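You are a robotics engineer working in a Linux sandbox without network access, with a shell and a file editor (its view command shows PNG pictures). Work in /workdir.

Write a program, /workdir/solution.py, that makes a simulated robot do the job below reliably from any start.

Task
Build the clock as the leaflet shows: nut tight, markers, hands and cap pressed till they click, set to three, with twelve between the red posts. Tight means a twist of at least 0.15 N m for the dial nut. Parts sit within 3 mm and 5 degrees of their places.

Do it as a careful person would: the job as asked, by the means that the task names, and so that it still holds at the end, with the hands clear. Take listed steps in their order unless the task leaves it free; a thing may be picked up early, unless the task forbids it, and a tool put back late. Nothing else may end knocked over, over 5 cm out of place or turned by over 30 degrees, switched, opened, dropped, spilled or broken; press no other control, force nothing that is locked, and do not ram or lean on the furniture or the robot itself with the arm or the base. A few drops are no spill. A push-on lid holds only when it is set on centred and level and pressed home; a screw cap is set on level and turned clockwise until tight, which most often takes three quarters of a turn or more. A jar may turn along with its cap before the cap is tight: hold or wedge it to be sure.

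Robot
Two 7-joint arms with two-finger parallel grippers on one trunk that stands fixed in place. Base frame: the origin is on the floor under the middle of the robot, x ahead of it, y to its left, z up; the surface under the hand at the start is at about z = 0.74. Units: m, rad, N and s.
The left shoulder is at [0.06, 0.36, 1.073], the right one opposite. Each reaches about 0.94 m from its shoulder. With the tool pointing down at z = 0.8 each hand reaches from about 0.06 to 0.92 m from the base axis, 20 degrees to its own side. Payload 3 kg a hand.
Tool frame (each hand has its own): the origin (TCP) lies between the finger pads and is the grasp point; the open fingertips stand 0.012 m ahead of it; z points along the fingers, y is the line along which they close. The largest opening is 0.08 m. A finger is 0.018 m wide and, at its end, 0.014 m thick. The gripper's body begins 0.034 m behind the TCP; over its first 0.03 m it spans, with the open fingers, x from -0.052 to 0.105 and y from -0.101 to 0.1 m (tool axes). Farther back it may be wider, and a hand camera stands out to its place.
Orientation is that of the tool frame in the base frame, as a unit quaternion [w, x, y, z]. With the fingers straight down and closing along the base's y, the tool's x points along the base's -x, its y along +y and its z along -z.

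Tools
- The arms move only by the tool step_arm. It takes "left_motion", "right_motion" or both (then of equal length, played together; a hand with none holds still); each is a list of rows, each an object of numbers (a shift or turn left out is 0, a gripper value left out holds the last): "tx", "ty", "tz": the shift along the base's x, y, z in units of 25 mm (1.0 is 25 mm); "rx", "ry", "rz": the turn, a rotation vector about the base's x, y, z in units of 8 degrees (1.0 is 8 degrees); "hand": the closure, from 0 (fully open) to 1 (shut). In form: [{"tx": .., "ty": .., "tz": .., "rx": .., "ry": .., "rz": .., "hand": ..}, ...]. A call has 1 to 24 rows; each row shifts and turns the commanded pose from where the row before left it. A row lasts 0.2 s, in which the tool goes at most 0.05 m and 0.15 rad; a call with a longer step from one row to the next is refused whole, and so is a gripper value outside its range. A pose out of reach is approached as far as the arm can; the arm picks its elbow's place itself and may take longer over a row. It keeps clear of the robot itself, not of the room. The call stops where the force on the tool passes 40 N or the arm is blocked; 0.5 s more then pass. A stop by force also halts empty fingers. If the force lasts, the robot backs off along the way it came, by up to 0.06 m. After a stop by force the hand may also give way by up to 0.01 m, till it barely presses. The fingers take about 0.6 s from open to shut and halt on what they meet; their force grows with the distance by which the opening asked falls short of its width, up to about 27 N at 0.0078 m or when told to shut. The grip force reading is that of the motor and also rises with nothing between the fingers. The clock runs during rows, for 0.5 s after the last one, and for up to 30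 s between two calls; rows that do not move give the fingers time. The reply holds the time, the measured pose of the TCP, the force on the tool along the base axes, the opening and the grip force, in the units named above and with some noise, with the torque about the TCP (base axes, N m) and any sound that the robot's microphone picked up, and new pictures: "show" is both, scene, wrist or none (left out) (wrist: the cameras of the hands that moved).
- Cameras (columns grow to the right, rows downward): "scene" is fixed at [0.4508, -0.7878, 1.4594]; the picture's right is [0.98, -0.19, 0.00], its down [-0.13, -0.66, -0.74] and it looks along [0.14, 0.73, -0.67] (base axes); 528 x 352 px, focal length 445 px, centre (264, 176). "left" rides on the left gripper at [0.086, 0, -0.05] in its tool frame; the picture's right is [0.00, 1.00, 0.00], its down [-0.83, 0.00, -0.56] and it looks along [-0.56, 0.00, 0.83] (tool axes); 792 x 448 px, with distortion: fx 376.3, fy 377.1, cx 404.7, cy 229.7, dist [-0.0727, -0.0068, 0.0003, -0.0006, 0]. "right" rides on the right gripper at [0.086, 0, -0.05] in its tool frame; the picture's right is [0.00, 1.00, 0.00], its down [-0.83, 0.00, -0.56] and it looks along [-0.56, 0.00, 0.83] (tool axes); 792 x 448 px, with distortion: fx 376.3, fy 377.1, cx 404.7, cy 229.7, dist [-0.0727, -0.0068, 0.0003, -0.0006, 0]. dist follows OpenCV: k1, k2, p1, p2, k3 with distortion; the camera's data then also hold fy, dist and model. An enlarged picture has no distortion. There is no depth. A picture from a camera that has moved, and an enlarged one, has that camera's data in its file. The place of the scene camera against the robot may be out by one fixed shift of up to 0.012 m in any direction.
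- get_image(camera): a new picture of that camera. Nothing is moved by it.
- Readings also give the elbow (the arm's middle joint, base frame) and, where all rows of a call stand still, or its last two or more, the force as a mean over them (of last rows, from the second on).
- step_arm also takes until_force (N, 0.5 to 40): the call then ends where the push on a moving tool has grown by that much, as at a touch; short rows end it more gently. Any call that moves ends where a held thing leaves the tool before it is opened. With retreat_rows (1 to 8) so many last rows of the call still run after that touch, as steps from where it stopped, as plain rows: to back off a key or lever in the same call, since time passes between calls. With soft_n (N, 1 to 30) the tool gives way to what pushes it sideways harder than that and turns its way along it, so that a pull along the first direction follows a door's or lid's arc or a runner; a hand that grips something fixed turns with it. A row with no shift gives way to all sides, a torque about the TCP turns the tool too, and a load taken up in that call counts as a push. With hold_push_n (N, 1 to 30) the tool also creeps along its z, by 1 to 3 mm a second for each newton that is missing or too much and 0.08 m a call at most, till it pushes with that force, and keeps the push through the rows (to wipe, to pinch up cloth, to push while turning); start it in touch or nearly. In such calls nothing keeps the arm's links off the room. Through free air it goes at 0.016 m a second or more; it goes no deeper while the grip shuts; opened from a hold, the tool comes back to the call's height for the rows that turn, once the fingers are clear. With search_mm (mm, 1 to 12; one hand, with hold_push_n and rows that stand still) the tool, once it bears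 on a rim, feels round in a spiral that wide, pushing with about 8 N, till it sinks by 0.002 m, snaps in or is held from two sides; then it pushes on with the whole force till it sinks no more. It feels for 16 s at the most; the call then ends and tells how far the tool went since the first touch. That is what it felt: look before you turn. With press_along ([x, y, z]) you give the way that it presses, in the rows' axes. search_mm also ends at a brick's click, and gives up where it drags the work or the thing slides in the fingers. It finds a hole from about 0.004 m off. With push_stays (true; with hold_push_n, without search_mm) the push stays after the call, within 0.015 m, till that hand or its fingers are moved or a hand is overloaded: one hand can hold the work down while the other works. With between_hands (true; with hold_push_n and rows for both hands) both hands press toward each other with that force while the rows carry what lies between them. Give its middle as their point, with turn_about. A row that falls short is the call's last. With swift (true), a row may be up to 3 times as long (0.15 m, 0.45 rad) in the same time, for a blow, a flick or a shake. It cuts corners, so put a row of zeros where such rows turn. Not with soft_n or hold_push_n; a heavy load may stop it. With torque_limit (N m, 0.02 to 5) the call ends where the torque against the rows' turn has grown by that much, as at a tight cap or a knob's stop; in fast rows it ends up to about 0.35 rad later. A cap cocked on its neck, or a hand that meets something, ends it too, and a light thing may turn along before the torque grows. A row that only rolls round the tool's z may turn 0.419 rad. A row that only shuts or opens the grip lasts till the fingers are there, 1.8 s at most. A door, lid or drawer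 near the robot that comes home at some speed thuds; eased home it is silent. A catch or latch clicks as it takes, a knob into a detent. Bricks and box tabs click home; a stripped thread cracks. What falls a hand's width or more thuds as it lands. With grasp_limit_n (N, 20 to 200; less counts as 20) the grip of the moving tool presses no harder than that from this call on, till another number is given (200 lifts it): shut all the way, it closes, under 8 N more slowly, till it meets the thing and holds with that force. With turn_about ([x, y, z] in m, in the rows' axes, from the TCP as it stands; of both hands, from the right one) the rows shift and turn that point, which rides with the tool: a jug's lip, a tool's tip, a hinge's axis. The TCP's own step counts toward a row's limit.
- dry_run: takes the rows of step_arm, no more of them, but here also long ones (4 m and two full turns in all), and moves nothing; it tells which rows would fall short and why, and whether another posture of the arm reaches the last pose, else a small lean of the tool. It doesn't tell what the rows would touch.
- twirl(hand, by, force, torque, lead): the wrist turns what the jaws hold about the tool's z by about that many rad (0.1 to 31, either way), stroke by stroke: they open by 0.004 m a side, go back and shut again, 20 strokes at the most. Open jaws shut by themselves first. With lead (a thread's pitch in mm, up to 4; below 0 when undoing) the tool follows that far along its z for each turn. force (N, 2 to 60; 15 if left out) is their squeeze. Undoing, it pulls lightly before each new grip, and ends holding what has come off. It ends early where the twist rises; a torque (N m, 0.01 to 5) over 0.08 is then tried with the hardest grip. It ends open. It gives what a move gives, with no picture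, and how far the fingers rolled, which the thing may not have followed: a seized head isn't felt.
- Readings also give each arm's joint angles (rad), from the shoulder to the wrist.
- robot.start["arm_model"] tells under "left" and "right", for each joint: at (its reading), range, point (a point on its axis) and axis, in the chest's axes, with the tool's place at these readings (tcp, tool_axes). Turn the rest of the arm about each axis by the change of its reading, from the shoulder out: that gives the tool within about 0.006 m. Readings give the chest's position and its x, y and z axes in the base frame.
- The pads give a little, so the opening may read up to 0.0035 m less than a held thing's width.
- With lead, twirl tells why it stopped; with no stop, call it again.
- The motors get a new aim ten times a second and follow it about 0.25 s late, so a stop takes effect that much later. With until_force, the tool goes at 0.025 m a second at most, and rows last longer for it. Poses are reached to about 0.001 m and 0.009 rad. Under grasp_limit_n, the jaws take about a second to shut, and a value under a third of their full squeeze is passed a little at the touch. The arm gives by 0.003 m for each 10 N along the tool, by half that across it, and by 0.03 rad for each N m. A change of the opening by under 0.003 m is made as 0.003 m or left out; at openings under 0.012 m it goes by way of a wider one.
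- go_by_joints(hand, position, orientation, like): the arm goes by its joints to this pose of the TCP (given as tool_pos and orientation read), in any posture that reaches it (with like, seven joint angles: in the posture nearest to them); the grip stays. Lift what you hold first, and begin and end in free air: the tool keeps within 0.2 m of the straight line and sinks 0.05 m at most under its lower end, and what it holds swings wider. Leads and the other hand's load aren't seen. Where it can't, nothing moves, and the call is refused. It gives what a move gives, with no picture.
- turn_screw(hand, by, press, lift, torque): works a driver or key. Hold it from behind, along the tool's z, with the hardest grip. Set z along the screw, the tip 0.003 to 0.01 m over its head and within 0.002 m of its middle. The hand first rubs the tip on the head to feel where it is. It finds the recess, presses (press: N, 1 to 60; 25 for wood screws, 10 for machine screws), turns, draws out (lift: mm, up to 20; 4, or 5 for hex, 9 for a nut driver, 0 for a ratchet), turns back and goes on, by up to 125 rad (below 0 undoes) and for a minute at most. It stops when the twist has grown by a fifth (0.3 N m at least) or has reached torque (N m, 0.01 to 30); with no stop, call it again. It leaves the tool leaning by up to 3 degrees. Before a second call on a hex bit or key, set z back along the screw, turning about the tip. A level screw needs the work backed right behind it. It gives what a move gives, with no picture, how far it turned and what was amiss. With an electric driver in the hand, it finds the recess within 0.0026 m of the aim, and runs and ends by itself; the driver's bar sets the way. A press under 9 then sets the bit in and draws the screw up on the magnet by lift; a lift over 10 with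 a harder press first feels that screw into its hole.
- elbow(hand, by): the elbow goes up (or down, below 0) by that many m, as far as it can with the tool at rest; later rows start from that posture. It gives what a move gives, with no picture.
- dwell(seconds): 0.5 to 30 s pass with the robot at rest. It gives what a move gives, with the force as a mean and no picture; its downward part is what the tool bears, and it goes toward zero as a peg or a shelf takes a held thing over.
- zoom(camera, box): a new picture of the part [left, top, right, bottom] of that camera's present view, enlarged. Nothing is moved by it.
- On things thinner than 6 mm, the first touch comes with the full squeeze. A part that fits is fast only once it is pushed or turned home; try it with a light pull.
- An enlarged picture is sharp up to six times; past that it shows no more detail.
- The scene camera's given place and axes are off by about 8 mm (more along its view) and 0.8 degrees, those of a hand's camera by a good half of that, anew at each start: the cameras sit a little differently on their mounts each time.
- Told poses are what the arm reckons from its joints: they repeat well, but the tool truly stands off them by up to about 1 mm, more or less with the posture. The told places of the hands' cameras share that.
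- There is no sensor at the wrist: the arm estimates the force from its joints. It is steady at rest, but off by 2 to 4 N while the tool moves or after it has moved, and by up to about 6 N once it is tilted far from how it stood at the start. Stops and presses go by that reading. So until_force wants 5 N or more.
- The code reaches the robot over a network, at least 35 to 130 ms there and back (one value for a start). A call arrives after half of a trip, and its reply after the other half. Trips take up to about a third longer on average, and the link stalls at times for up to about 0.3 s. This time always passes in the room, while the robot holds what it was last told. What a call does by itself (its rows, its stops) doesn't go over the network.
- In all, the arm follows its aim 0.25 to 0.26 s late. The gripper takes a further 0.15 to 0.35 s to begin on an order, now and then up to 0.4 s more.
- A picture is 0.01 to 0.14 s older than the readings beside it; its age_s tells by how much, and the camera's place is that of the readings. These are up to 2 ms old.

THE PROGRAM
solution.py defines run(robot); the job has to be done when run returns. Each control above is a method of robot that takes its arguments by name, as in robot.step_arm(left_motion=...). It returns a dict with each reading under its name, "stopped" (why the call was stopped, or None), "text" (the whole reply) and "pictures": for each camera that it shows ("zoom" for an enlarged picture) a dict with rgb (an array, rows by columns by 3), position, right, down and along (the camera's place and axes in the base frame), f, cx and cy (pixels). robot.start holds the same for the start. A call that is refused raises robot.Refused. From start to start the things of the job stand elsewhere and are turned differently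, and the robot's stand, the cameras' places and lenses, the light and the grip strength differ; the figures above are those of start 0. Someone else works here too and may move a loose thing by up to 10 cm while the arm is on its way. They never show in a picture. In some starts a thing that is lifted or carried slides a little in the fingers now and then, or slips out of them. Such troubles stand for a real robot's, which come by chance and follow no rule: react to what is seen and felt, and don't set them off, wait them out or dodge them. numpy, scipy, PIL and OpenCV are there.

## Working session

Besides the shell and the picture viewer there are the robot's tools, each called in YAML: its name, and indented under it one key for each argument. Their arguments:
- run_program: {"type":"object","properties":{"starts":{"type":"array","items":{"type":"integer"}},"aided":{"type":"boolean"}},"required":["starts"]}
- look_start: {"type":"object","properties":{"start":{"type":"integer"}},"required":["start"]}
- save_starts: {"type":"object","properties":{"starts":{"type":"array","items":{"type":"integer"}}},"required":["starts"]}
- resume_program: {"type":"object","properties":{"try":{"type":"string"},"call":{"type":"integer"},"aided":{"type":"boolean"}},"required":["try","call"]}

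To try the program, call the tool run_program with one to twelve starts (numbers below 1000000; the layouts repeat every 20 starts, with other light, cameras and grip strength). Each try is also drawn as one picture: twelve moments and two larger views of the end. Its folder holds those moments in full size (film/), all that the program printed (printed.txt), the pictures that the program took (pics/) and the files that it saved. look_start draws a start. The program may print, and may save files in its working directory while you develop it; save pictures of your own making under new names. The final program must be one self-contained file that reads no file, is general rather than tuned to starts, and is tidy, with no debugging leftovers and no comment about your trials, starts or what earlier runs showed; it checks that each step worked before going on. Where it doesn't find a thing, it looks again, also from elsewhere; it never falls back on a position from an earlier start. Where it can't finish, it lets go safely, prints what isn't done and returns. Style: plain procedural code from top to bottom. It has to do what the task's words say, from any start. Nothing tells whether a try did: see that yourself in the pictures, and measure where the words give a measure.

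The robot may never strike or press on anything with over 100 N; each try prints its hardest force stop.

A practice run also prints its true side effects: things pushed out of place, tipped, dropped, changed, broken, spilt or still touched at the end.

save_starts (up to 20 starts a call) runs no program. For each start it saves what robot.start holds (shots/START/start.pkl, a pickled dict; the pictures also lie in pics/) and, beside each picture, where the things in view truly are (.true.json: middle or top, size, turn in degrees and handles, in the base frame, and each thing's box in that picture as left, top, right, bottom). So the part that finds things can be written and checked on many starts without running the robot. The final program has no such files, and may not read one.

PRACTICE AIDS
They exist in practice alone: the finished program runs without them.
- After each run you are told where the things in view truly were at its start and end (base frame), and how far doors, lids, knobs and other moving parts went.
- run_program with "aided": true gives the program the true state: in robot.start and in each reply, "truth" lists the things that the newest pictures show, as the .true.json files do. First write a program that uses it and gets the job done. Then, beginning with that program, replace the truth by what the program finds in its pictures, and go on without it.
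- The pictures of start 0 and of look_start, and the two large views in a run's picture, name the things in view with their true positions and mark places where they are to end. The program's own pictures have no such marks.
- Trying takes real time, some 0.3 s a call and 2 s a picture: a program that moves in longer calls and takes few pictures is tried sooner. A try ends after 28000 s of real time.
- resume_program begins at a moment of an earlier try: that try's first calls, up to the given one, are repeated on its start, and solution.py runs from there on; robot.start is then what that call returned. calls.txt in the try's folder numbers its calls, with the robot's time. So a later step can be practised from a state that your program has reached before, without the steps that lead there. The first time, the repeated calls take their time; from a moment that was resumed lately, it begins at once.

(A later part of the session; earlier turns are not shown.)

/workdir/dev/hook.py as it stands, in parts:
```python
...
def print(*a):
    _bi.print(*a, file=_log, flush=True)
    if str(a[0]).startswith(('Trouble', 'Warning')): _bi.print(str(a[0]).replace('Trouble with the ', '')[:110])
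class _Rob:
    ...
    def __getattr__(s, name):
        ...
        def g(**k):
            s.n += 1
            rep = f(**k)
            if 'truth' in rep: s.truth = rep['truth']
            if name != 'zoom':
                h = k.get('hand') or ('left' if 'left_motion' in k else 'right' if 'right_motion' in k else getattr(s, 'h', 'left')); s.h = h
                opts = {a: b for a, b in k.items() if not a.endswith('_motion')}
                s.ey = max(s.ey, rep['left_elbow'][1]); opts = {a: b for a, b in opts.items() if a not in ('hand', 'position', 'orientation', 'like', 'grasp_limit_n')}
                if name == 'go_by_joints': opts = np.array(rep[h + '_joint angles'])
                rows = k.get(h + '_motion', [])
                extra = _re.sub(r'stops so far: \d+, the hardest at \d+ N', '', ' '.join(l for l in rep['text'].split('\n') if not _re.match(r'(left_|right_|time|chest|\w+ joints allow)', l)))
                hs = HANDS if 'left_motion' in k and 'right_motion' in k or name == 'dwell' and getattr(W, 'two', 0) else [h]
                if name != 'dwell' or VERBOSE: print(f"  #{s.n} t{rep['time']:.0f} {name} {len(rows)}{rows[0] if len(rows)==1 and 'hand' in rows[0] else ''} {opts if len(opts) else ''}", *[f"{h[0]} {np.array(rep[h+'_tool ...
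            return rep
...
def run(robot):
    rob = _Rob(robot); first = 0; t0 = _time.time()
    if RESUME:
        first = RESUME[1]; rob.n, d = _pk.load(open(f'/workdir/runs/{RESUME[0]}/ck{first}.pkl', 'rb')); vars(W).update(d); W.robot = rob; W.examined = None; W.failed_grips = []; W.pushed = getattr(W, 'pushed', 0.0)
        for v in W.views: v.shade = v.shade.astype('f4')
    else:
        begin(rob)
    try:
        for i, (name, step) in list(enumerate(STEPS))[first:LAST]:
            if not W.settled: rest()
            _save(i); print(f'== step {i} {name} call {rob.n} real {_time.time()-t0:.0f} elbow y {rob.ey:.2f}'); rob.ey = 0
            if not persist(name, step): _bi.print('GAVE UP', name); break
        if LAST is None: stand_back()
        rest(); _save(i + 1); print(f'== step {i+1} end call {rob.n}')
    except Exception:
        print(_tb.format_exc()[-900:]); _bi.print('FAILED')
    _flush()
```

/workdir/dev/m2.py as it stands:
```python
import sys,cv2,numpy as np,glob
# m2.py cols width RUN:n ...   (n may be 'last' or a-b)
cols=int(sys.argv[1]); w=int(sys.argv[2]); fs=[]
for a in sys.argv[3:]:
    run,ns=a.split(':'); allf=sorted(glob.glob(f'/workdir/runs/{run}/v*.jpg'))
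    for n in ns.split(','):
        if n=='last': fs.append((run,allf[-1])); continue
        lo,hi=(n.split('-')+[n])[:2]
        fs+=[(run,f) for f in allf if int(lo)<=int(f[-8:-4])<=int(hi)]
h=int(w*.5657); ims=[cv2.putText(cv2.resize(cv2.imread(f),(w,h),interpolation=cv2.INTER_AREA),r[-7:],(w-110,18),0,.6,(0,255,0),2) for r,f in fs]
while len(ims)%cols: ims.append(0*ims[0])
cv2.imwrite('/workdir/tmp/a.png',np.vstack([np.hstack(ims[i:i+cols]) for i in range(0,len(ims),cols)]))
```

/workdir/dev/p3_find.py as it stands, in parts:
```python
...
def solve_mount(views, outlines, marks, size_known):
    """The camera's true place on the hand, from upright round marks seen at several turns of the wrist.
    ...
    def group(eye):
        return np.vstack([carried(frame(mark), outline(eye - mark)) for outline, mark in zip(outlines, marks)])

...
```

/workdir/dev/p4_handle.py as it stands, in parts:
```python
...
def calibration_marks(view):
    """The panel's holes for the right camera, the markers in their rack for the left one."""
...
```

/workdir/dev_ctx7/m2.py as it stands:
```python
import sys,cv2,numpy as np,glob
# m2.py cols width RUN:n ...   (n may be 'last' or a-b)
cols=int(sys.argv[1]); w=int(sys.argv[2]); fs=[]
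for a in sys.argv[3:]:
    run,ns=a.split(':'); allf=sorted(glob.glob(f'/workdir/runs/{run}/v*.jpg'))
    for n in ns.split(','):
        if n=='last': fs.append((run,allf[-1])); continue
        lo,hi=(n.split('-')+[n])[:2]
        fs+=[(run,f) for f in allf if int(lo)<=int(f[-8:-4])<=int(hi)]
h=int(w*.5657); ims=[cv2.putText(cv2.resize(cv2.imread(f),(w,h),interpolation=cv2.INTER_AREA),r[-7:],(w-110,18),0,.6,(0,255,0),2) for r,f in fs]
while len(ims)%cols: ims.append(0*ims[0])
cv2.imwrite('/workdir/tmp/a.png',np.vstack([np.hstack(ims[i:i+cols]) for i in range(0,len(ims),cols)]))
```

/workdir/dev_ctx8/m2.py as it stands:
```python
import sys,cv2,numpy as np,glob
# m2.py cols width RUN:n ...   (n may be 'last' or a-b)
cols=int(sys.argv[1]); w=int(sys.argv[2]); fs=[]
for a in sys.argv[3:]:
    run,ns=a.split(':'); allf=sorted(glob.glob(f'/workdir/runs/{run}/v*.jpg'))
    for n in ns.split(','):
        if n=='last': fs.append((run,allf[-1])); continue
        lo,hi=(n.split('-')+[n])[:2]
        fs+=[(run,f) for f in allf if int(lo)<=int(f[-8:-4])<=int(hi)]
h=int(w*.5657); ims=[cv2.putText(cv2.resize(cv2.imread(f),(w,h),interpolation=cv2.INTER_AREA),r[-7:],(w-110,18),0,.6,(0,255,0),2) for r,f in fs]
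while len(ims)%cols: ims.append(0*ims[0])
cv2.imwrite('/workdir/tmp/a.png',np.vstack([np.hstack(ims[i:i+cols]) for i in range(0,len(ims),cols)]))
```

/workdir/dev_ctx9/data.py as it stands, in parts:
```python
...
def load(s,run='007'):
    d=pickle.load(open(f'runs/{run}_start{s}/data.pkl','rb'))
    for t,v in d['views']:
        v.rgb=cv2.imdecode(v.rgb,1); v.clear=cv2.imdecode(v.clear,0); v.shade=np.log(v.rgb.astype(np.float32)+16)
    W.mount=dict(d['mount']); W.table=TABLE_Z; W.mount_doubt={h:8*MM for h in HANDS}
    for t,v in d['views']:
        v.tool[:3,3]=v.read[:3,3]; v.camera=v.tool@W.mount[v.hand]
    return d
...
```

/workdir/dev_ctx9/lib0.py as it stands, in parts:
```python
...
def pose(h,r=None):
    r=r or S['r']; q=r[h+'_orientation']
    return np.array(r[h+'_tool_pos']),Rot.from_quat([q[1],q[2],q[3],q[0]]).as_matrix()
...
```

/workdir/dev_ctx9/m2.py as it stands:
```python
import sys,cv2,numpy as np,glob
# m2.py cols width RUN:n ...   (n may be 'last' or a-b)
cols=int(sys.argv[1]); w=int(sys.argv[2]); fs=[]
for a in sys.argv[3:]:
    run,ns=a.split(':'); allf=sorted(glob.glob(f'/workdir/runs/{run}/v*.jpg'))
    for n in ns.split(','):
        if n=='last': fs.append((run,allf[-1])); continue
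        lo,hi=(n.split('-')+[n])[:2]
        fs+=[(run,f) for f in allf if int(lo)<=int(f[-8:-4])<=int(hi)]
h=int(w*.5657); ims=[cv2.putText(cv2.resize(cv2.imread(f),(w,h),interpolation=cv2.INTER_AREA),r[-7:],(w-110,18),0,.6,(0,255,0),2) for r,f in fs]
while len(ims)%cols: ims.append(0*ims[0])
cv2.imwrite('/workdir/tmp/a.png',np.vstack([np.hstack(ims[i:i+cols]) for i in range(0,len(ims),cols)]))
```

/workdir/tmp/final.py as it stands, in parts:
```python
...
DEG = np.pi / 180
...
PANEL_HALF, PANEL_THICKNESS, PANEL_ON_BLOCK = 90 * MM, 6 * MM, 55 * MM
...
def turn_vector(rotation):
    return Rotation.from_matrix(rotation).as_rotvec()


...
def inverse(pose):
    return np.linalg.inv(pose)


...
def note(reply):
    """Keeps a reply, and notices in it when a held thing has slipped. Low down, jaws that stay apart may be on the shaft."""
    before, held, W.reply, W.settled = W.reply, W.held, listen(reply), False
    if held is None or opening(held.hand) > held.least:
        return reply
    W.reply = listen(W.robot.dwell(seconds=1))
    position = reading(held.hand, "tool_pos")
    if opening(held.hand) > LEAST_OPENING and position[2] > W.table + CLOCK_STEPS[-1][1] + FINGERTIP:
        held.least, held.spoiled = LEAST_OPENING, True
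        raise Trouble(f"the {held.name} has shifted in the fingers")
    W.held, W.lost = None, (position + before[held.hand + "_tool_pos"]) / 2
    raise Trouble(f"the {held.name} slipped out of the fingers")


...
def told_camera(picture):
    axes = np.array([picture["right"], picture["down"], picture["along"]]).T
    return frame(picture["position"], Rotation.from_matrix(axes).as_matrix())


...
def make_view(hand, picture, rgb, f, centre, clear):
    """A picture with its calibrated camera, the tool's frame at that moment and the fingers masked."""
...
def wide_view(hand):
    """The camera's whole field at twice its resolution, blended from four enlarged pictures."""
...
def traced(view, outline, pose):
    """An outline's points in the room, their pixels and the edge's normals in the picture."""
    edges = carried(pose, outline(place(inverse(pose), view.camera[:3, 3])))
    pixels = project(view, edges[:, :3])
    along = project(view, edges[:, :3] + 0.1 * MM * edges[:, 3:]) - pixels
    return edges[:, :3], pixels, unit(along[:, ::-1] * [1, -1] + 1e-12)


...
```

View /workdir/tmp/a.png

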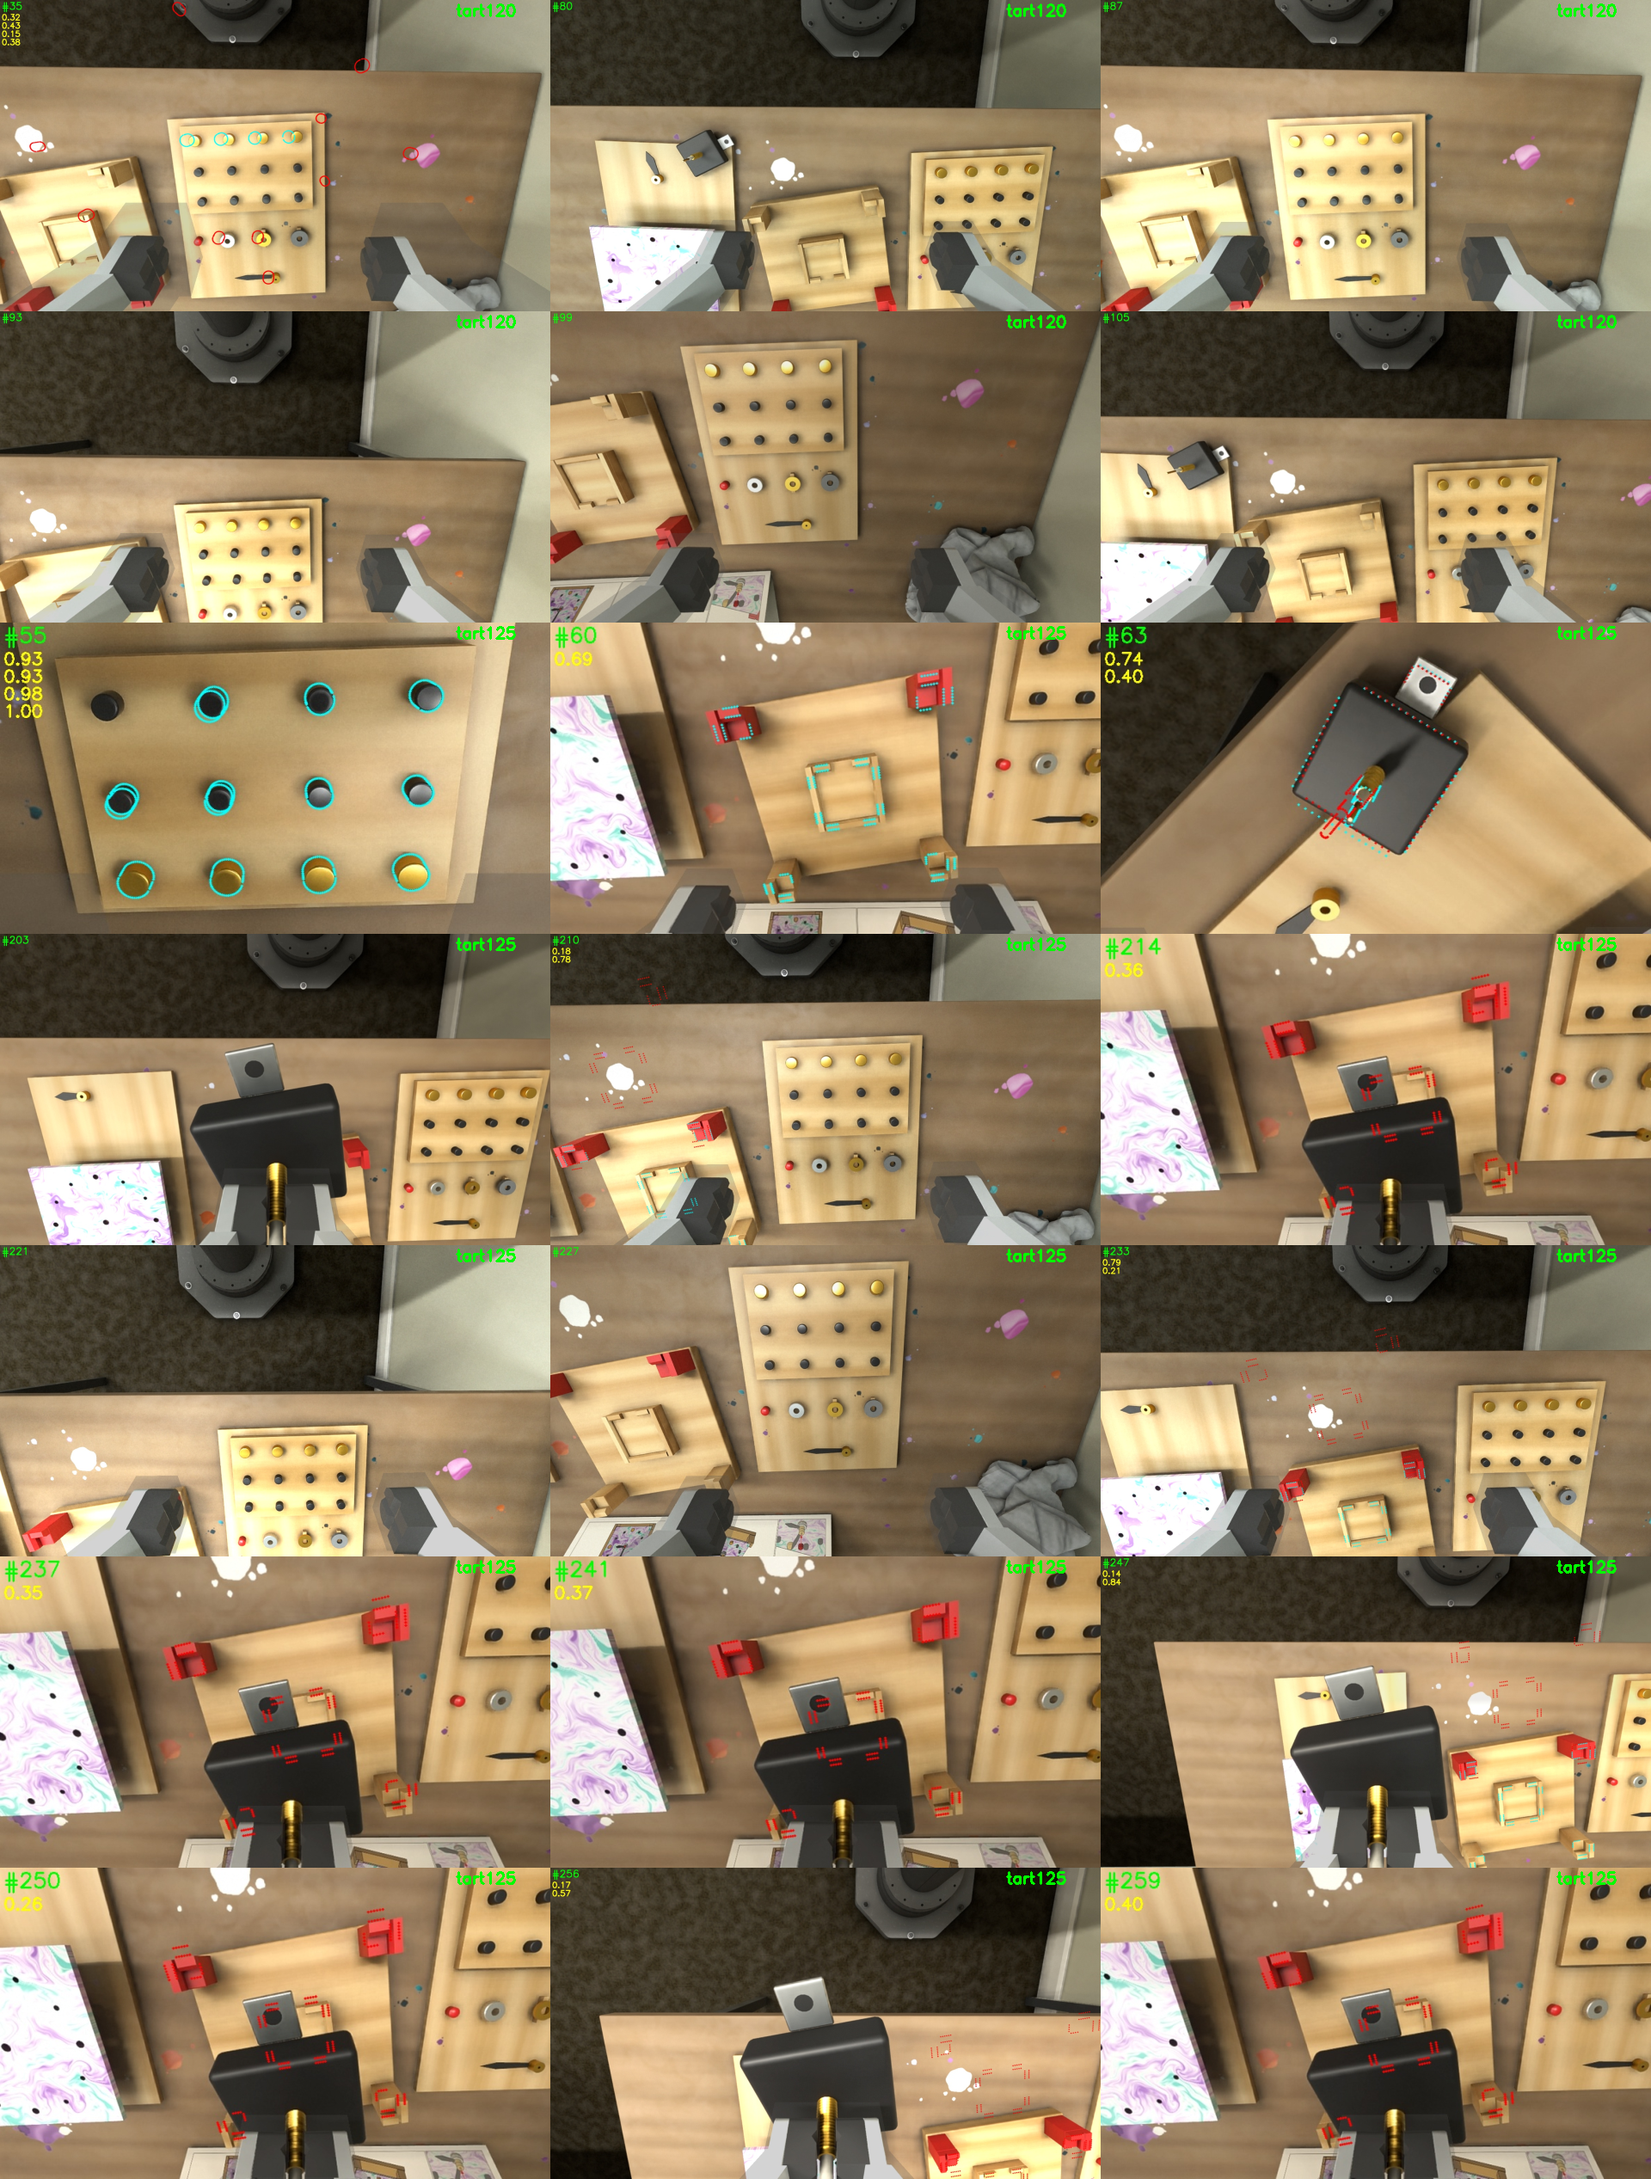

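```bash
cd /workdir; sed -n 32,40p runs/055_start125/log.txt | cut -c1-200; sed -n 47,57p runs/055_start125/log.txt | cut -c1-200; sed -n 84,95p runs/055_start125/log.txt | cut -c1-200; python3 dev/m2.py 2 792 055_start125:63-72,155-169
```

```text
  #61 t84 step_arm 9  r [ 447.3 -300.2  890.6] F[-1.  1. -0.] w79.9 
  #64 t88 step_arm 2  r [ 452.2 -326.6  891.1] F[0. 2. 1.] w79.9 
  #65 t91 go_by_joints 0 [ 0.16 -0.08 -0.07  2.7  -0.11  0.6  -0.6 ] r [ 451.9 -325.9  890.9] F[-1.  0. -0.] w79.9 
   movement [ 467.19 -313.79  752.13] [-14.65 -10.   106.66] 0.74
  #68 t96 step_arm 1{'hand': 0.675}  r [ 451.9 -326.   891. ] F[-1. -0. -0.] w26.4 
  #69 t97 step_arm 1  r [ 458.8 -314.2  880.1] F[-0. -1.  1.] w26.4 
  #70 t102 go_by_joints 0 [ 0.08 -0.05  0.04  2.72  0.    0.47  1.72] r [ 459.1 -313.9  880.2] F[-0.  0. -0.] w26.4 
  #71 t103 step_arm 2  r [ 458.9 -313.6  835.5] F[-1.  0. -0.] w26.4 
Trouble with the movement: the movement could not be gripped
  #82 t154 step_arm 13  l [ 500.4  350.  1199.1] F[ 3. -2.  1.] w79.9 EY0.40 [ 0.33 -0.39 -0.26  2.13 -0.09  1.39  0.1 ] 
  #83 t157 step_arm 6  r [ 509.2 -301.1 1080.9] F[-1.  0. -1.] w34.3 
  #89 t165 step_arm 8  r [ 448.8 -300.2  890.9] F[ 0.  1. -1.] w34.3 
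  #92 t168 step_arm 2  r [ 452.9 -326.4  890.9] F[0. 1. 0.] w34.3 
  #93 t171 go_by_joints 0 [-0.08 -0.08  0.18  2.7  -0.08  0.59 -0.63] r [ 452.4 -326.2  890.9] F[-0.  0. -0.] w34.3 
   movement [ 467.14 -313.97  752.78] [-15.13  -9.4  106.33] 0.69
  #96 t176 step_arm 1{'hand': 0.675}  r [ 452.4 -326.2  890.9] F[ 0.  0. -0.] w26.4 
  #97 t178 step_arm 1  r [ 459.5 -313.2  880.3] F[-1.  1. -0.] w26.4 
  #98 t182 go_by_joints 0 [ 0.09 -0.05  0.03  2.72  0.    0.47  1.77] r [ 459.  -313.5  880.6] F[-1. -0. -1.] w26.4 
  #99 t183 step_arm 2  r [ 458.9 -313.4  836.5] F[-1.  1.  1.] w26.4 
Trouble with the movement: the movement could not be gripped
  #148 t268 step_arm 2  r [ 452.7 -326.7  891. ] F[-1.  1. -0.] w34.3 
  #149 t272 go_by_joints 0 [-0.08 -0.08  0.18  2.7  -0.07  0.6  -0.62] r [ 452.4 -326.4  890.9] F[-1.  0.  1.] w34.3 
   movement [ 467.66 -312.13  749.29] [-12.97 -11.57 107.09] 0.78
  #152 t276 step_arm 1{'hand': 0.675}  r [ 452.5 -326.3  890.9] F[-1.  0.  1.] w26.4 
  #153 t277 step_arm 1  r [ 459.6 -312.7  880. ] F[-0.  1. -0.] w26.4 
  #154 t282 go_by_joints 0 [ 0.11 -0.05  0.    2.72 -0.    0.47  1.59] r [ 459.6 -313.3  880.4] F[-1.  1. -0.] w26.4 
  #155 t283 step_arm 2  r [ 459.3 -313.4  832.6] F[-0.  1.  0.] w26.4 
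  #158 t289 step_arm 16 {'until_force': 6.0} r [ 459.3 -313.   788.3] F[ 0. -0.  0.] w26.4 
  #159 t291 step_arm 1{'hand': 1.0}  r [ 459.1 -313.1  788.5] F[-0. -0.  1.] w6.6 
  #160 t292 step_arm 4  r [ 459.7 -312.8  817.8] F[-0.  0. -1.] w6.6 
  #161 t294 step_arm 2  r [ 459.3 -313.7  880.1] F[-0. -0. -1.] w6.6 
   held movement [ 1.9  -0.04  3.39] [-0.5   0.15  0.13] 0.78
```

View /workdir/tmp/a.png

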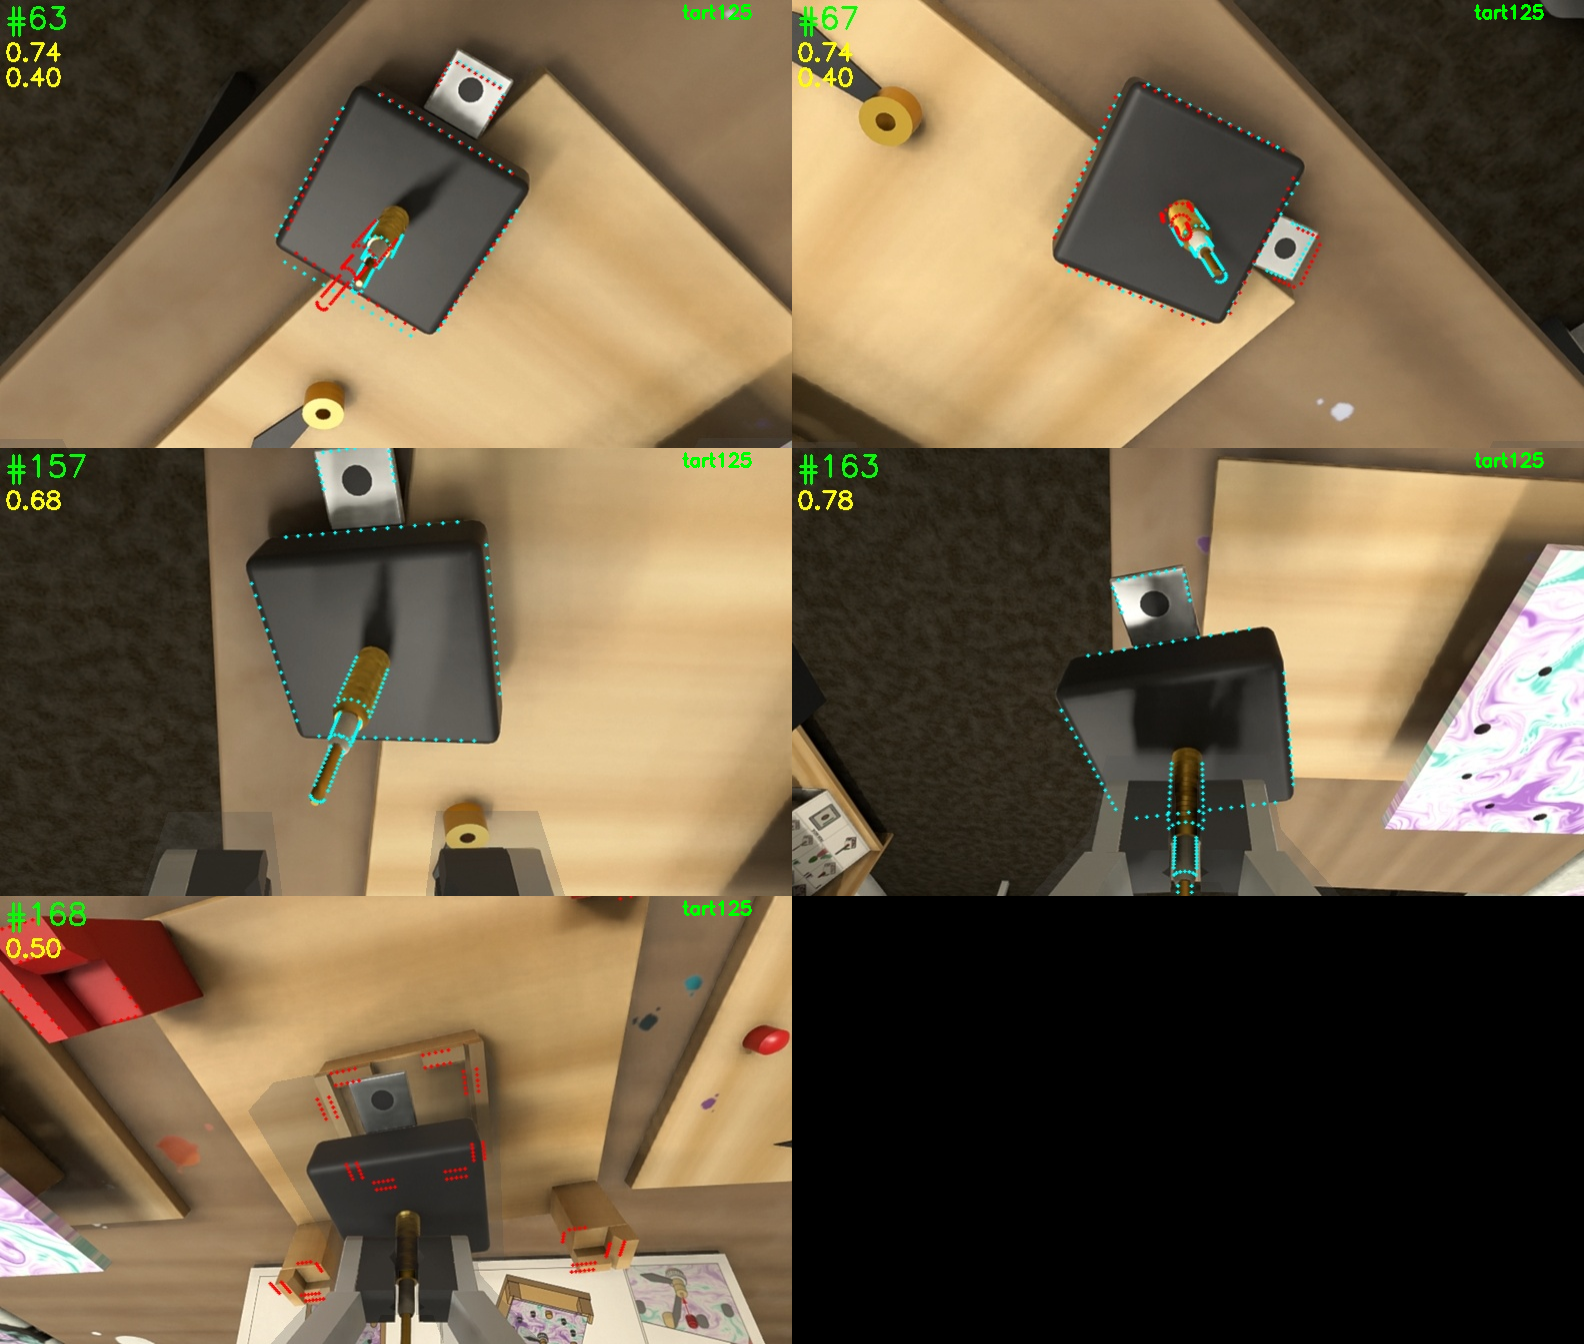

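```bash
cd /workdir; sed -n 1,13p runs/055_start125/log.txt | cut -c1-200; python3 - <<'EOF'
import pickle,glob,numpy as np
from scipy.spatial.transform import Rotation as R
np.set_printoptions(suppress=True,precision=2)
for d in sorted(glob.glob('runs/055_*')):
    n,W=pickle.load(open(d+'/ck2.pkl','rb'))
    s=''
    for h in ('right','left'):
        D=np.linalg.inv(W['told_mount'][h])@W['mount'][h]
        s+=f" {h} {D[:3,3]*1000} {np.degrees(R.from_matrix(D[:3,:3]).as_rotvec())} f {W['lens'][h].f:.0f}"
    print(d[-3:],round(W['table']*1000,1),s)
EOF
python3 dev/m2.py 3 660 055_start125:1-28
```

```text
== step 0 right camera's calibration call 1 real 0 elbow y 0.35
  #2 t2 step_arm 4  l [ 499.6  350.2 1200.5] F[ 3. -0.  0.] w79.9 
  #3 t4 step_arm 6  r [ 508.9 -299.5 1080.5] F[-0.  0. -1.] w79.9 
  #9 t8 step_arm 6  r [ 681.  -351.1  931.3] F[-1.  0.  1.] w79.9 
  #10 t11 go_by_joints 0 [-0.16  0.42  0.15  1.87  0.17  0.94  1.09] r [ 680.2 -351.1  930.9] F[-0.  1. -1.] w79.9 
  #13 t13 step_arm 3  r [ 595.9 -359.1  956.8] F[-0.  1.  0.] w79.9 
  #14 t16 go_by_joints 0 [-0.14  0.07  0.15  2.35 -0.02  0.58  0.02] r [ 595.6 -359.   957.1] F[-1.  0.  1.] w79.9 
  #17 t18 step_arm 4  r [ 695.3 -358.9  912.3] F[-0.  0.  0.] w79.9 
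  #20 t21 step_arm 4  r [ 689.  -334.   910.3] F[-0.  0.  1.] w79.9 
  #21 t23 go_by_joints 0 [ 0.32  0.52 -0.2   1.78 -0.37  1.02 -1.04] r [ 688.6 -333.2  910. ] F[-0.  0.  0.] w79.9 
  #24 t26 step_arm 4  r [ 692.2 -360.3  931.1] F[-0.  1.  0.] w79.9 
  #25 t29 go_by_joints 0 [ 0.01  0.34  0.    2.05 -0.14  0.56 -2.68] r [ 691.8 -360.5  931. ] F[ 0. -0.  1.] w79.9 
== step 1 left camera's calibration call 27 real 27 elbow y 0.36
120 740.1  right [ -6.4   -0.19 -11.68] [ 0.    0.14 -0.29] f 376 left [ 5.81  1.96 -1.52] [ 0.35  0.88 -0.5 ] f 376
121 740.0  right [ 2.33  3.12 10.14] [-0.44 -0.05  0.45] f 376 left [ 3.25 -3.46 -4.15] [-0.01  0.43  0.06] f 376
123 740.1  right [-1.1   2.97  1.98] [-0.22 -0.28 -0.11] f 376 left [ 1.32 -1.57 -1.21] [ 0.04 -0.02  0.14] f 376
125 740.2  right [-0.15 -0.52  6.11] [-0.3   0.82 -0.2 ] f 376 left [ 1.31 -1.07 -0.46] [ 0.05 -0.05  0.71] f 376
126 740.0  right [-1.43  0.66  3.53] [-0.09  0.32 -0.18] f 376 left [-1.27 -2.53 -1.8 ] [ 0.56  0.7  -0.73] f 376
128 740.6  right [-1.6   0.09  3.16] [-0.1   0.72 -0.89] f 376 left [ 3.29 -0.61  1.67] [-0.14 -0.3  -0.45] f 376
129 740.5  right [ 0.52 -0.31  4.8 ] [ 0.39 -0.18  0.16] f 376 left [-1.92 -3.79  1.84] [-0.66 -0.24 -0.11] f 376
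132 739.9  right [-1.01 -1.49  0.87] [ 0.14 -0.29  0.28] f 376 left [-0.05  1.22 -5.65] [-0.1  -0.21  0.05] f 376
134 740.3  right [-0.13 -2.62  5.38] [ 0.12  0.39 -0.65] f 376 left [-2.54  1.61  0.46] [ 0.3  -0.72  0.14] f 376
136 740.2  right [-2.39  0.57  4.53] [ 0.19  0.02 -0.31] f 376 left [ 0.69 -1.02 -6.13] [ 0.29 -0.09 -0.27] f 376
137 739.9  right [-4.6   3.11 -6.67] [0.1  0.1  0.33] f 376 left [-0.31  1.53 -9.23] [ 0.03 -0.45  0.37] f 376
139 739.9  right [-1.4  -1.44  3.  ] [-0.16  0.19  0.4 ] f 376 left [-0.23  0.15  2.15] [-0.08 -0.27  0.32] f 376
```

View /workdir/tmp/a.png

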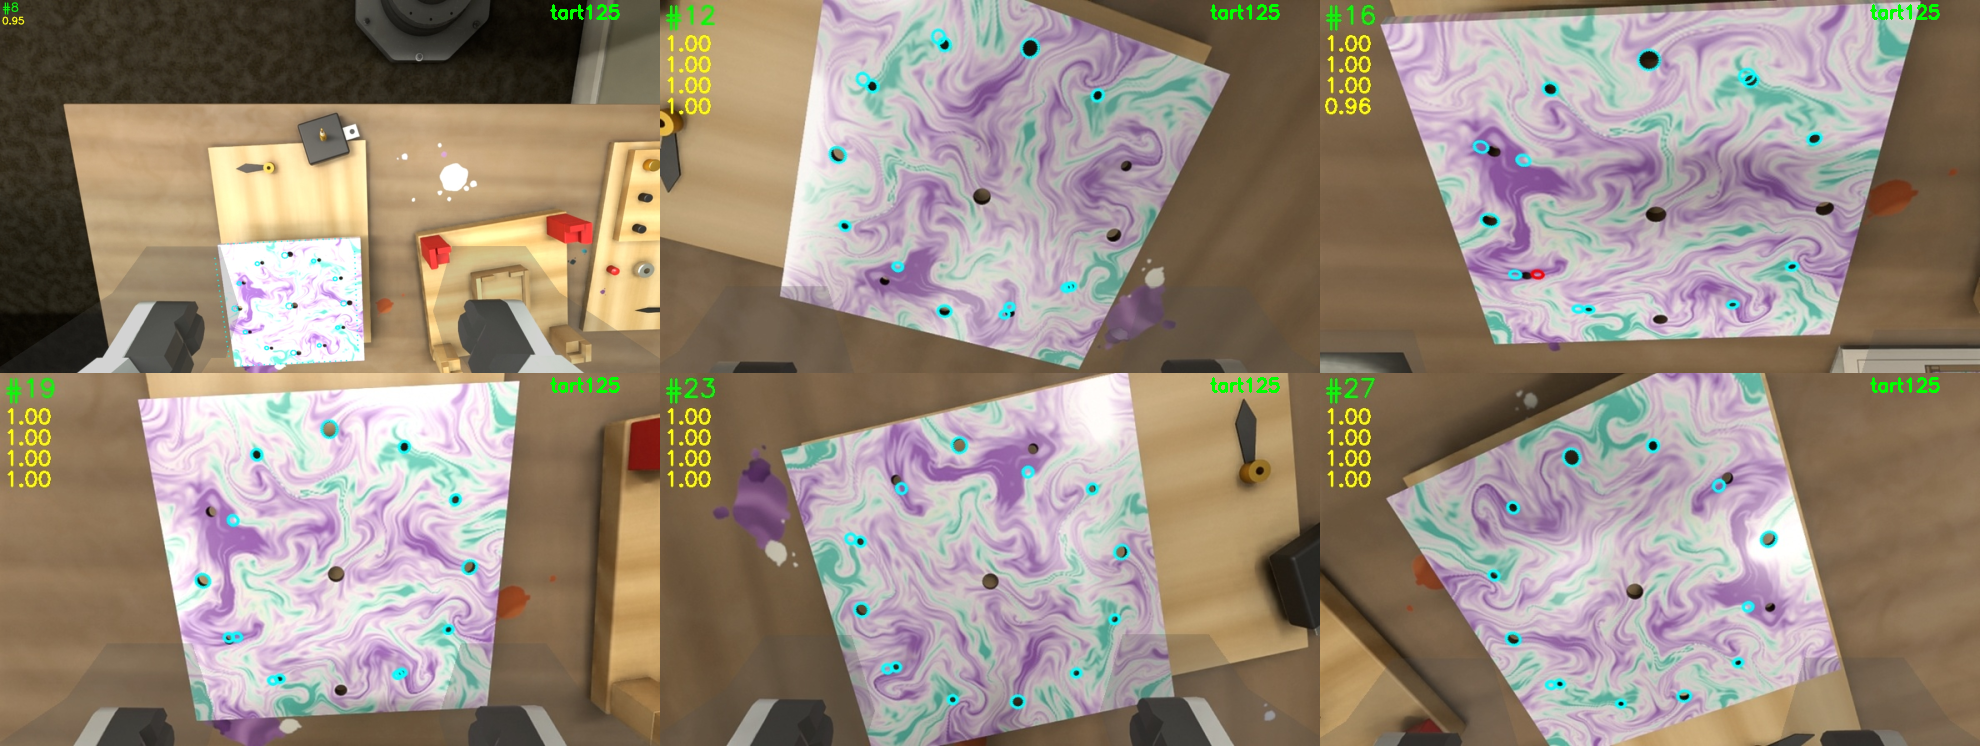

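```bash
cd /workdir; cat runs/055_start125/pics/012_zoom.json; echo; cat runs/055_start125/pics/000_right.json | tr -d ' \n' | cut -c1-600; echo; head -14 runs/055_start125/calls.txt; cat dev/util.py | head -50; ls runs | grep -c .; for d in runs/0*; do [ -f $d/pics/012_zoom.json ] && echo -n "$(basename $d) "; done
```

```text
{"position":[0.5798,-0.1417,1.1285],"right":[0.0032,1.0,0.0004],"down":[0.827,-0.0028,0.5621],"along":[0.5621,-0.0014,-0.8271],"f":376.3,"cx":404.7,"cy":229.7,"fy":377.1,"dist":[-0.0727,-0.0068,0.0003,-0.0006,0],"model":"radial","age_s":0.027}

1 1.1 s dwell
2 2.5 s step_arm
3 4.3 s step_arm
4 5.3 s dwell
5 5.4 s zoom
6 5.6 s zoom
7 5.8 s zoom
8 6.1 s zoom
9 8.3 s step_arm
10 10.7 s go_by_joints
11 11.8 s dwell
12 11.8 s zoom
13 13.1 s step_arm
14 15.5 s go_by_joints
import pickle, numpy as np, cv2
from scipy.spatial.transform import Rotation as Rot
from PIL import Image, ImageDraw
def mont(ims,cols,out='tmp/a.png',sc=1,labels=None):
    w=int(max(i.shape[1] for i in ims)*sc); h=int(max(i.shape[0] for i in ims)*sc)
    im=Image.new('RGB',(w*cols,h*((len(ims)+cols-1)//cols)))
    for k,i in enumerate(ims):
        j=Image.fromarray(i).convert('RGB').resize((int(i.shape[1]*sc),int(i.shape[0]*sc)),Image.LANCZOS)
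        ImageDraw.Draw(j).text((3,3),str(labels[k] if labels else k),fill=(255,255,0))
        im.paste(j,((k%cols)*w,(k//cols)*h))
    im.save(out)
121
026_start30 040_start56 cat: runs/055_start125/pics/012_zoom.json: No such file or directory
```

```bash
cd /workdir; ls runs/055_start125/pics | head -40 | tr '\n' ' '; cat runs/055_start125/pics/$(ls runs/055_start125/pics | grep zoom.json | sed -n 5p); echo; for d in runs/0*; do p=$(ls $d/pics 2>/dev/null | grep -c zoom.json); k=$(ls $d | grep -c 'v0.*pkl'); c=$(ls $d | grep -c ck2.pkl); [ $c = 1 ] && echo -n "$(basename $d):$p/$k "; done; cat dev/t34.py | head -30; cat dev/th.py | head -40
```

```text
000_left.json 000_left.png 000_right.json 000_right.png 000_scene.json 000_scene.png 006_zoom.json 006_zoom.png 007_zoom.json 007_zoom.png 008_zoom.json 008_zoom.png 009_zoom.json 009_zoom.png 014_zoom.json 014_zoom.png 019_zoom.json 019_zoom.png 022_zoom.json 022_zoom.png 027_zoom.json 027_zoom.png 032_zoom.json 032_zoom.png 039_zoom.json 039_zoom.png 040_zoom.json 040_zoom.png 041_zoom.json 041_zoom.png 042_zoom.json 042_zoom.png 046_zoom.json 046_zoom.png 050_zoom.json 050_zoom.png 054_zoom.json 054_zoom.png 059_zoom.json 059_zoom.png {"position": [0.6546, -0.2811, 0.9981], "right": [0.9403, 0.3404, 0.0008], "down": [0.3146, -0.87, 0.3797], "along": [0.13, -0.3567, -0.9251], "f": 491.1, "cx": 393.3, "cy": 253.5, "age_s": 0.053}
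009_start14:0/21 024_start0:0/133 024_start3:0/65 024_start6:0/158 024_start9:0/52 025_start26:0/176 025_start3:0/126 025_start9:0/113 026_start21:186/153 026_start22:152/131 026_start24:289/168 026_start25:152/134 026_start27:241/173 026_start28:156/135 026_start30:520/171 026_start31:212/161 026_start32:352/193 026_start33:651/165 027_start21:3/2 029_start35:214/85 029_start36:226/94 029_start37:278/125 029_start38:226/94 029_start39:62/41 029_start41:218/86 029_start47:165/78 029_start50:59/38 030_start39:2/1 032_start50:194/176 037_start59:174/153 040_start55:175/148 040_start56:156/135 040_start57:169/136 040_start58:160/142 040_start61:153/141 040_start64:231/174 040_start65:195/153 040_start67:438/176 040_start70:137/125 040_start73:200/176 042_start67:185/161 047_start80:165/135 047_start82:153/135 047_start83:186/153 047_start86:171/144 047_start88:187/151 047_start89:176/152 047_start91:150/135 047_start92:151/133 047_start94:152/131 047_start99:147/132 048_start80:9/0 051_start101:64/0 051_start103:52/0 051_start106:116/0 051_start108:59/0 051_start109:48/0 051_start110:81/0 051_start114:51/0 051_start116:47/0 051_start117:67/0 051_start119:62/0 054_start106:15/0 055_start120:210/0 055_start121:153/0 055_start123:30/0 055_start125:122/0 055_start126:152/0 055_start128:433/0 055_start129:191/0 055_start132:155/0 055_start134:227/0 055_start136:139/0 055_start137:40/0 055_start139:155/0 exec(open('dev/th.py').read())
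import io,contextlib
for f in sorted(glob.glob('runs/0[2-4]*/log.txt')):
    run=f.split('/')[1]; L=open(f).read().split('\n'); last=0; name=None
    for i,l in enumerate(L):
        m=re.match(r'== step \d+ (.*?)( \d)? call',l)
        if m: name=m.group(1)
        m=re.match(r'  #(\d+)',l)
        if m: last=int(m.group(1))
        if l.startswith('   held') and i+2<len(L) and 'SLID' in L[i+1] and name in PARTS:
            fs=[g for g in sorted(glob.glob(f'runs/{run}/v*.pkl')) if last<int(g[-8:-4])<=last+3]
            lk=''
            if fs:
                v=loadv(fs[-1]); part=PARTS[name]; remask(v,2*part.radius-1.5*MM)
                z=float(re.findall(r'-?\d+\.?\d*',l.split('[')[1].split(']')[0])[2])*MM
                if not len(part.blade):
                    p,s=fit_held(v,part,v.tool@frame([0,0,z],TOOL_DOWN.T),2*MM,.1*MM); lk=f'{s:.2f} LIKE {likeness([v],partial(round_outline,part),p):.2f}'
            print(run[:3],run[9:],name[:6],last,l.split()[1],l.split()[-1],'|',*[re.sub(r'.*?(\S+) *\]',r'dz \1',x) +';' for x in L[i+1:i+3] if 'SLID' in x],lk)
exec(open('dev/data.py').read())
import main,re
def views_of(run):
    steps=[(int(m.group(2)),m.group(1)) for m in re.finditer(r'== step \d+ (.*?) call (\d+)',open(f'runs/{run}/log.txt').read())]
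    for f in sorted(glob.glob(f'runs/{run}/v*.pkl')):
        n=int(f[-8:-4]); name=re.sub(r' \d+$','',[s for c,s in steps if c<n][-1]); yield n,name,f
def loadv(f):
    v=pickle.load(open(f,'rb')); v.rgb=cv2.imdecode(v.rgb,1); v.clear=cv2.imdecode(v.clear,0); v.shade=np.log(v.rgb.astype(np.float32)+16); return v
def remask(v,width):
    v.clear[:]=1; half,margin=width/2,1.5*MM
    for side in (-1, 1):
        for sections in (((0.012, 0, 0.014), (-0.006, 0, 0.014)), ((-0.006, 0.005, 0.014), (-0.03, 0.013, 0.03))):
            hide(v, place(v.tool, [(x * (0.0095 + margin), side * (half + y), z + margin) for x in (-1, 1) for z, inner, outer in sections for y in (inner - margin/4, outer + margin)]))
def held_views(run):
    for n,name,f in views_of(run):
        if name not in PARTS: continue
        v=pickle.load(open(f,'rb'))
        for k,(p,seen) in v.marks.items():
            q=inverse(v.tool)@p
            if k[0]=='round_outline' and np.linalg.norm(q[:3,3])<14*MM:
                v=loadv(f); remask(v,2*PARTS[name].radius-1.5*MM); yield n,name,v,q
```

```bash
cd /workdir; cat dev/data.py | head -20; cat > dev/rec.py <<'EOF'
# replays recorded pictures: r=Rec(run); r.state(step); r.view(call)
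import glob,json,pickle,re,os,sys,time
exec(''.join(open(f).read() for f in sorted(glob.glob('/workdir/dev/p[0-9]*.py'))))
np.set_printoptions(suppress=True,precision=2,linewidth=200)
class Rec:
    def __init__(s,run):
        s.run=run; s.d=d='/workdir/runs/'+run
        zc=[int(l.split()[0]) for l in open(d+'/calls.txt') if l.split()[-1]=='zoom']
        fs=sorted(glob.glob(d+'/pics/*_zoom.json'),key=lambda f:int(os.path.basename(f).split('_')[0]))
        s.files=dict(zip(zc,fs)); s.moves=[]; s.steps={}
        for l in open(d+'/log.txt'):
            m=re.match(r'  #(\d+) .*? ([lr]) \[([^\]]*)\] F\[[^\]]*\] w(-?[\d.]+)',l)
            if m: s.moves.append((int(m.group(1)),{'l':'left','r':'right'}[m.group(2)],float(m.group(4))/1000))
            m=re.match(r'== step (\d+) .*call (\d+)',l)
            if m: s.steps[int(m.group(1))]=int(m.group(2))
        s.ends=sorted(int(f[-8:-4]) for f in glob.glob(d+'/v*.jpg'))
    def state(s,step):
        vars(W).update(pickle.load(open(f'{s.d}/ck{step}.pkl','rb'))[1]); W.views=[]; W.robot=s; W.settled=True
    def calls(s,step):
        return [n for n in s.ends if s.steps[step]<n<=s.steps.get(step+1,1e9) and n in s.files]
    def wide(s,n): return all(n-k in s.files for k in range(4)) and not any(n-k in s.ends for k in (1,2,3))
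    def pic(s,n):
        p=json.load(open(s.files[n])); p['rgb']=cv2.imread(s.files[n][:-4]+'png')[...,::-1].copy(); return p
    def zoom(s,**k): return {'text':'','pictures':{'zoom':s.pic(s.queue.pop(0))}}
    def view(s,n,hand=None):
        _,h,w=[m for m in s.moves if m[0]<n][-1]; hand=hand or h; p=s.pic(n)
        tool=told_camera(p)@inverse(W.told_mount[hand]); x,y,z,q=Rotation.from_matrix(tool[:3,:3]).as_quat()
        W.reply={**W.reply,hand+'_tool_pos':tool[:3,3],hand+'_grip_width':w,hand+'_orientation':[q,x,y,z]}
        if s.wide(n): s.queue=list(range(n-3,n+1)); return wide_view(hand)
        return make_view(hand,p,p['rgb'],p['f'],(p['cx']-.5,p['cy']-.5),np.ones(p['rgb'].shape[:2],np.uint8))
def runs(least=20,ck=2):
    return [os.path.basename(d) for d in sorted(glob.glob('/workdir/runs/0*')) if os.path.exists(f'{d}/ck{ck}.pkl') and os.path.exists(d+'/ck0.pkl') and len(glob.glob(d+'/pics/*zoom.json'))>=least]
def draw(v,items,label=''):
    im=np.clip(np.exp(v.shade)-16,0,255).astype('u1')[...,::-1].copy(); im[v.clear==0]=im[v.clear==0]*.75+20
    for k,(o,p) in enumerate(items):
        for q in traced(v,o,p)[1]:
            if np.abs(q).max()<5000: cv2.circle(im,(int(q[0]*16),int(q[1]*16)),20,[(255,255,0),(0,0,255),(0,255,0)][k%3],-1,cv2.LINE_AA,4)
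    return cv2.putText(im,label,(5,28),0,im.shape[1]/900,(0,255,0),2)
def sheet(ims,cols=2,w=792):
    ims=[cv2.resize(i,(w,int(w*.5657)),interpolation=cv2.INTER_AREA) for i in ims]
    while len(ims)%cols: ims.append(0*ims[0])
    cv2.imwrite('/workdir/tmp/a.png',np.vstack([np.hstack(ims[i:i+cols]) for i in range(0,len(ims),cols)]))
EOF
cat > dev/t35.py <<'EOF'
exec(open('/workdir/dev/rec.py').read())
for run in sys.argv[1:] or runs():
    r=Rec(run); r.state(2); old=W.mount['right'].copy(); t0=W.table; r.state(0)
    c=r.calls(0)[-6:]
    if [r.wide(n) for n in c]!=[True]+[False]*5: print(run,'skip'); continue
    outlines,marks=calibration_marks(r.view(c[0],'right'))
    views=[r.view(n,'right') for n in c[1:]]
    m,spread=solve_mount(views,outlines,marks,True)
    D=inverse(old)@W.mount['right']
    rad=np.linalg.norm(m-m.mean(0),axis=1)
    print(run,'spread %.2f table %.2f->%.2f'%(spread*1000,t0*1000,(m[0,2]-PANEL_ON_BLOCK)*1000),D[:3,3]*1000,turn_vector(D[:3,:3])/DEG,'radius %.1f..%.1f'%(rad.min()*1000,rad.max()*1000),flush=True)
EOF
time python3 dev/t35.py 055_start125 055_start120 055_start121 055_start128 055_start129 055_start134
```

```text
import sys,glob,pickle; sys.path.insert(0,'dev')
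from util import mont
def load_main():
    src=''.join(open(f).read() for f in sorted(glob.glob('dev/p[0-9]*.py')))
    open('tmp/main.py','w').write(src)
    return src
load_main(); sys.path.insert(0,'tmp')
from main import *
def load(s,run='007'):
    d=pickle.load(open(f'runs/{run}_start{s}/data.pkl','rb'))
    for t,v in d['views']:
        v.rgb=cv2.imdecode(v.rgb,1); v.clear=cv2.imdecode(v.clear,0); v.shade=np.log(v.rgb.astype(np.float32)+16)
    W.mount=dict(d['mount']); W.table=TABLE_Z; W.mount_doubt={h:8*MM for h in HANDS}
    for t,v in d['views']:
        v.tool[:3,3]=v.read[:3,3]; v.camera=v.tool@W.mount[v.hand]
    return d
STARTS=[1,3,4,10,14,18]
def rgb_of(v): return np.clip(np.exp(v.shade)-16,0,255).astype('u1')
def draw(v,items,im=None,r=1):
    im=rgb_of(v).copy() if im is None else im
055_start125 spread 0.10 table 740.25->740.05 [ 0.25 -0.45  3.11] [ 0.12  0.03 -0.15] radius 73.0..73.0
055_start120 spread 0.60 table 740.09->740.32 [-9.38  6.39 -0.23] [ 1.09  2.77 -7.62] radius 72.6..73.4
055_start121 spread 0.17 table 739.99->740.07 [ 0.37 -1.16 -0.84] [-0.01 -0.13  0.21] radius 73.0..73.0
055_start128 spread 0.22 table 740.61->740.55 [-0.87 -0.51 -0.32] [-0.03 -0.02  0.06] radius 72.9..73.0
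055_start129 spread 0.11 table 740.46->740.23 [-2.76 -0.04  0.01] [-0.    0.49 -0.84] radius 73.0..73.0
055_start134 spread 0.22 table 740.31->740.36 [ 0.28 -0.48 -0.21] [-0.08 -0.27  0.49] radius 72.9..73.0
real	0m12.835s
user	0m12.285s
sys	0m0.669s
```

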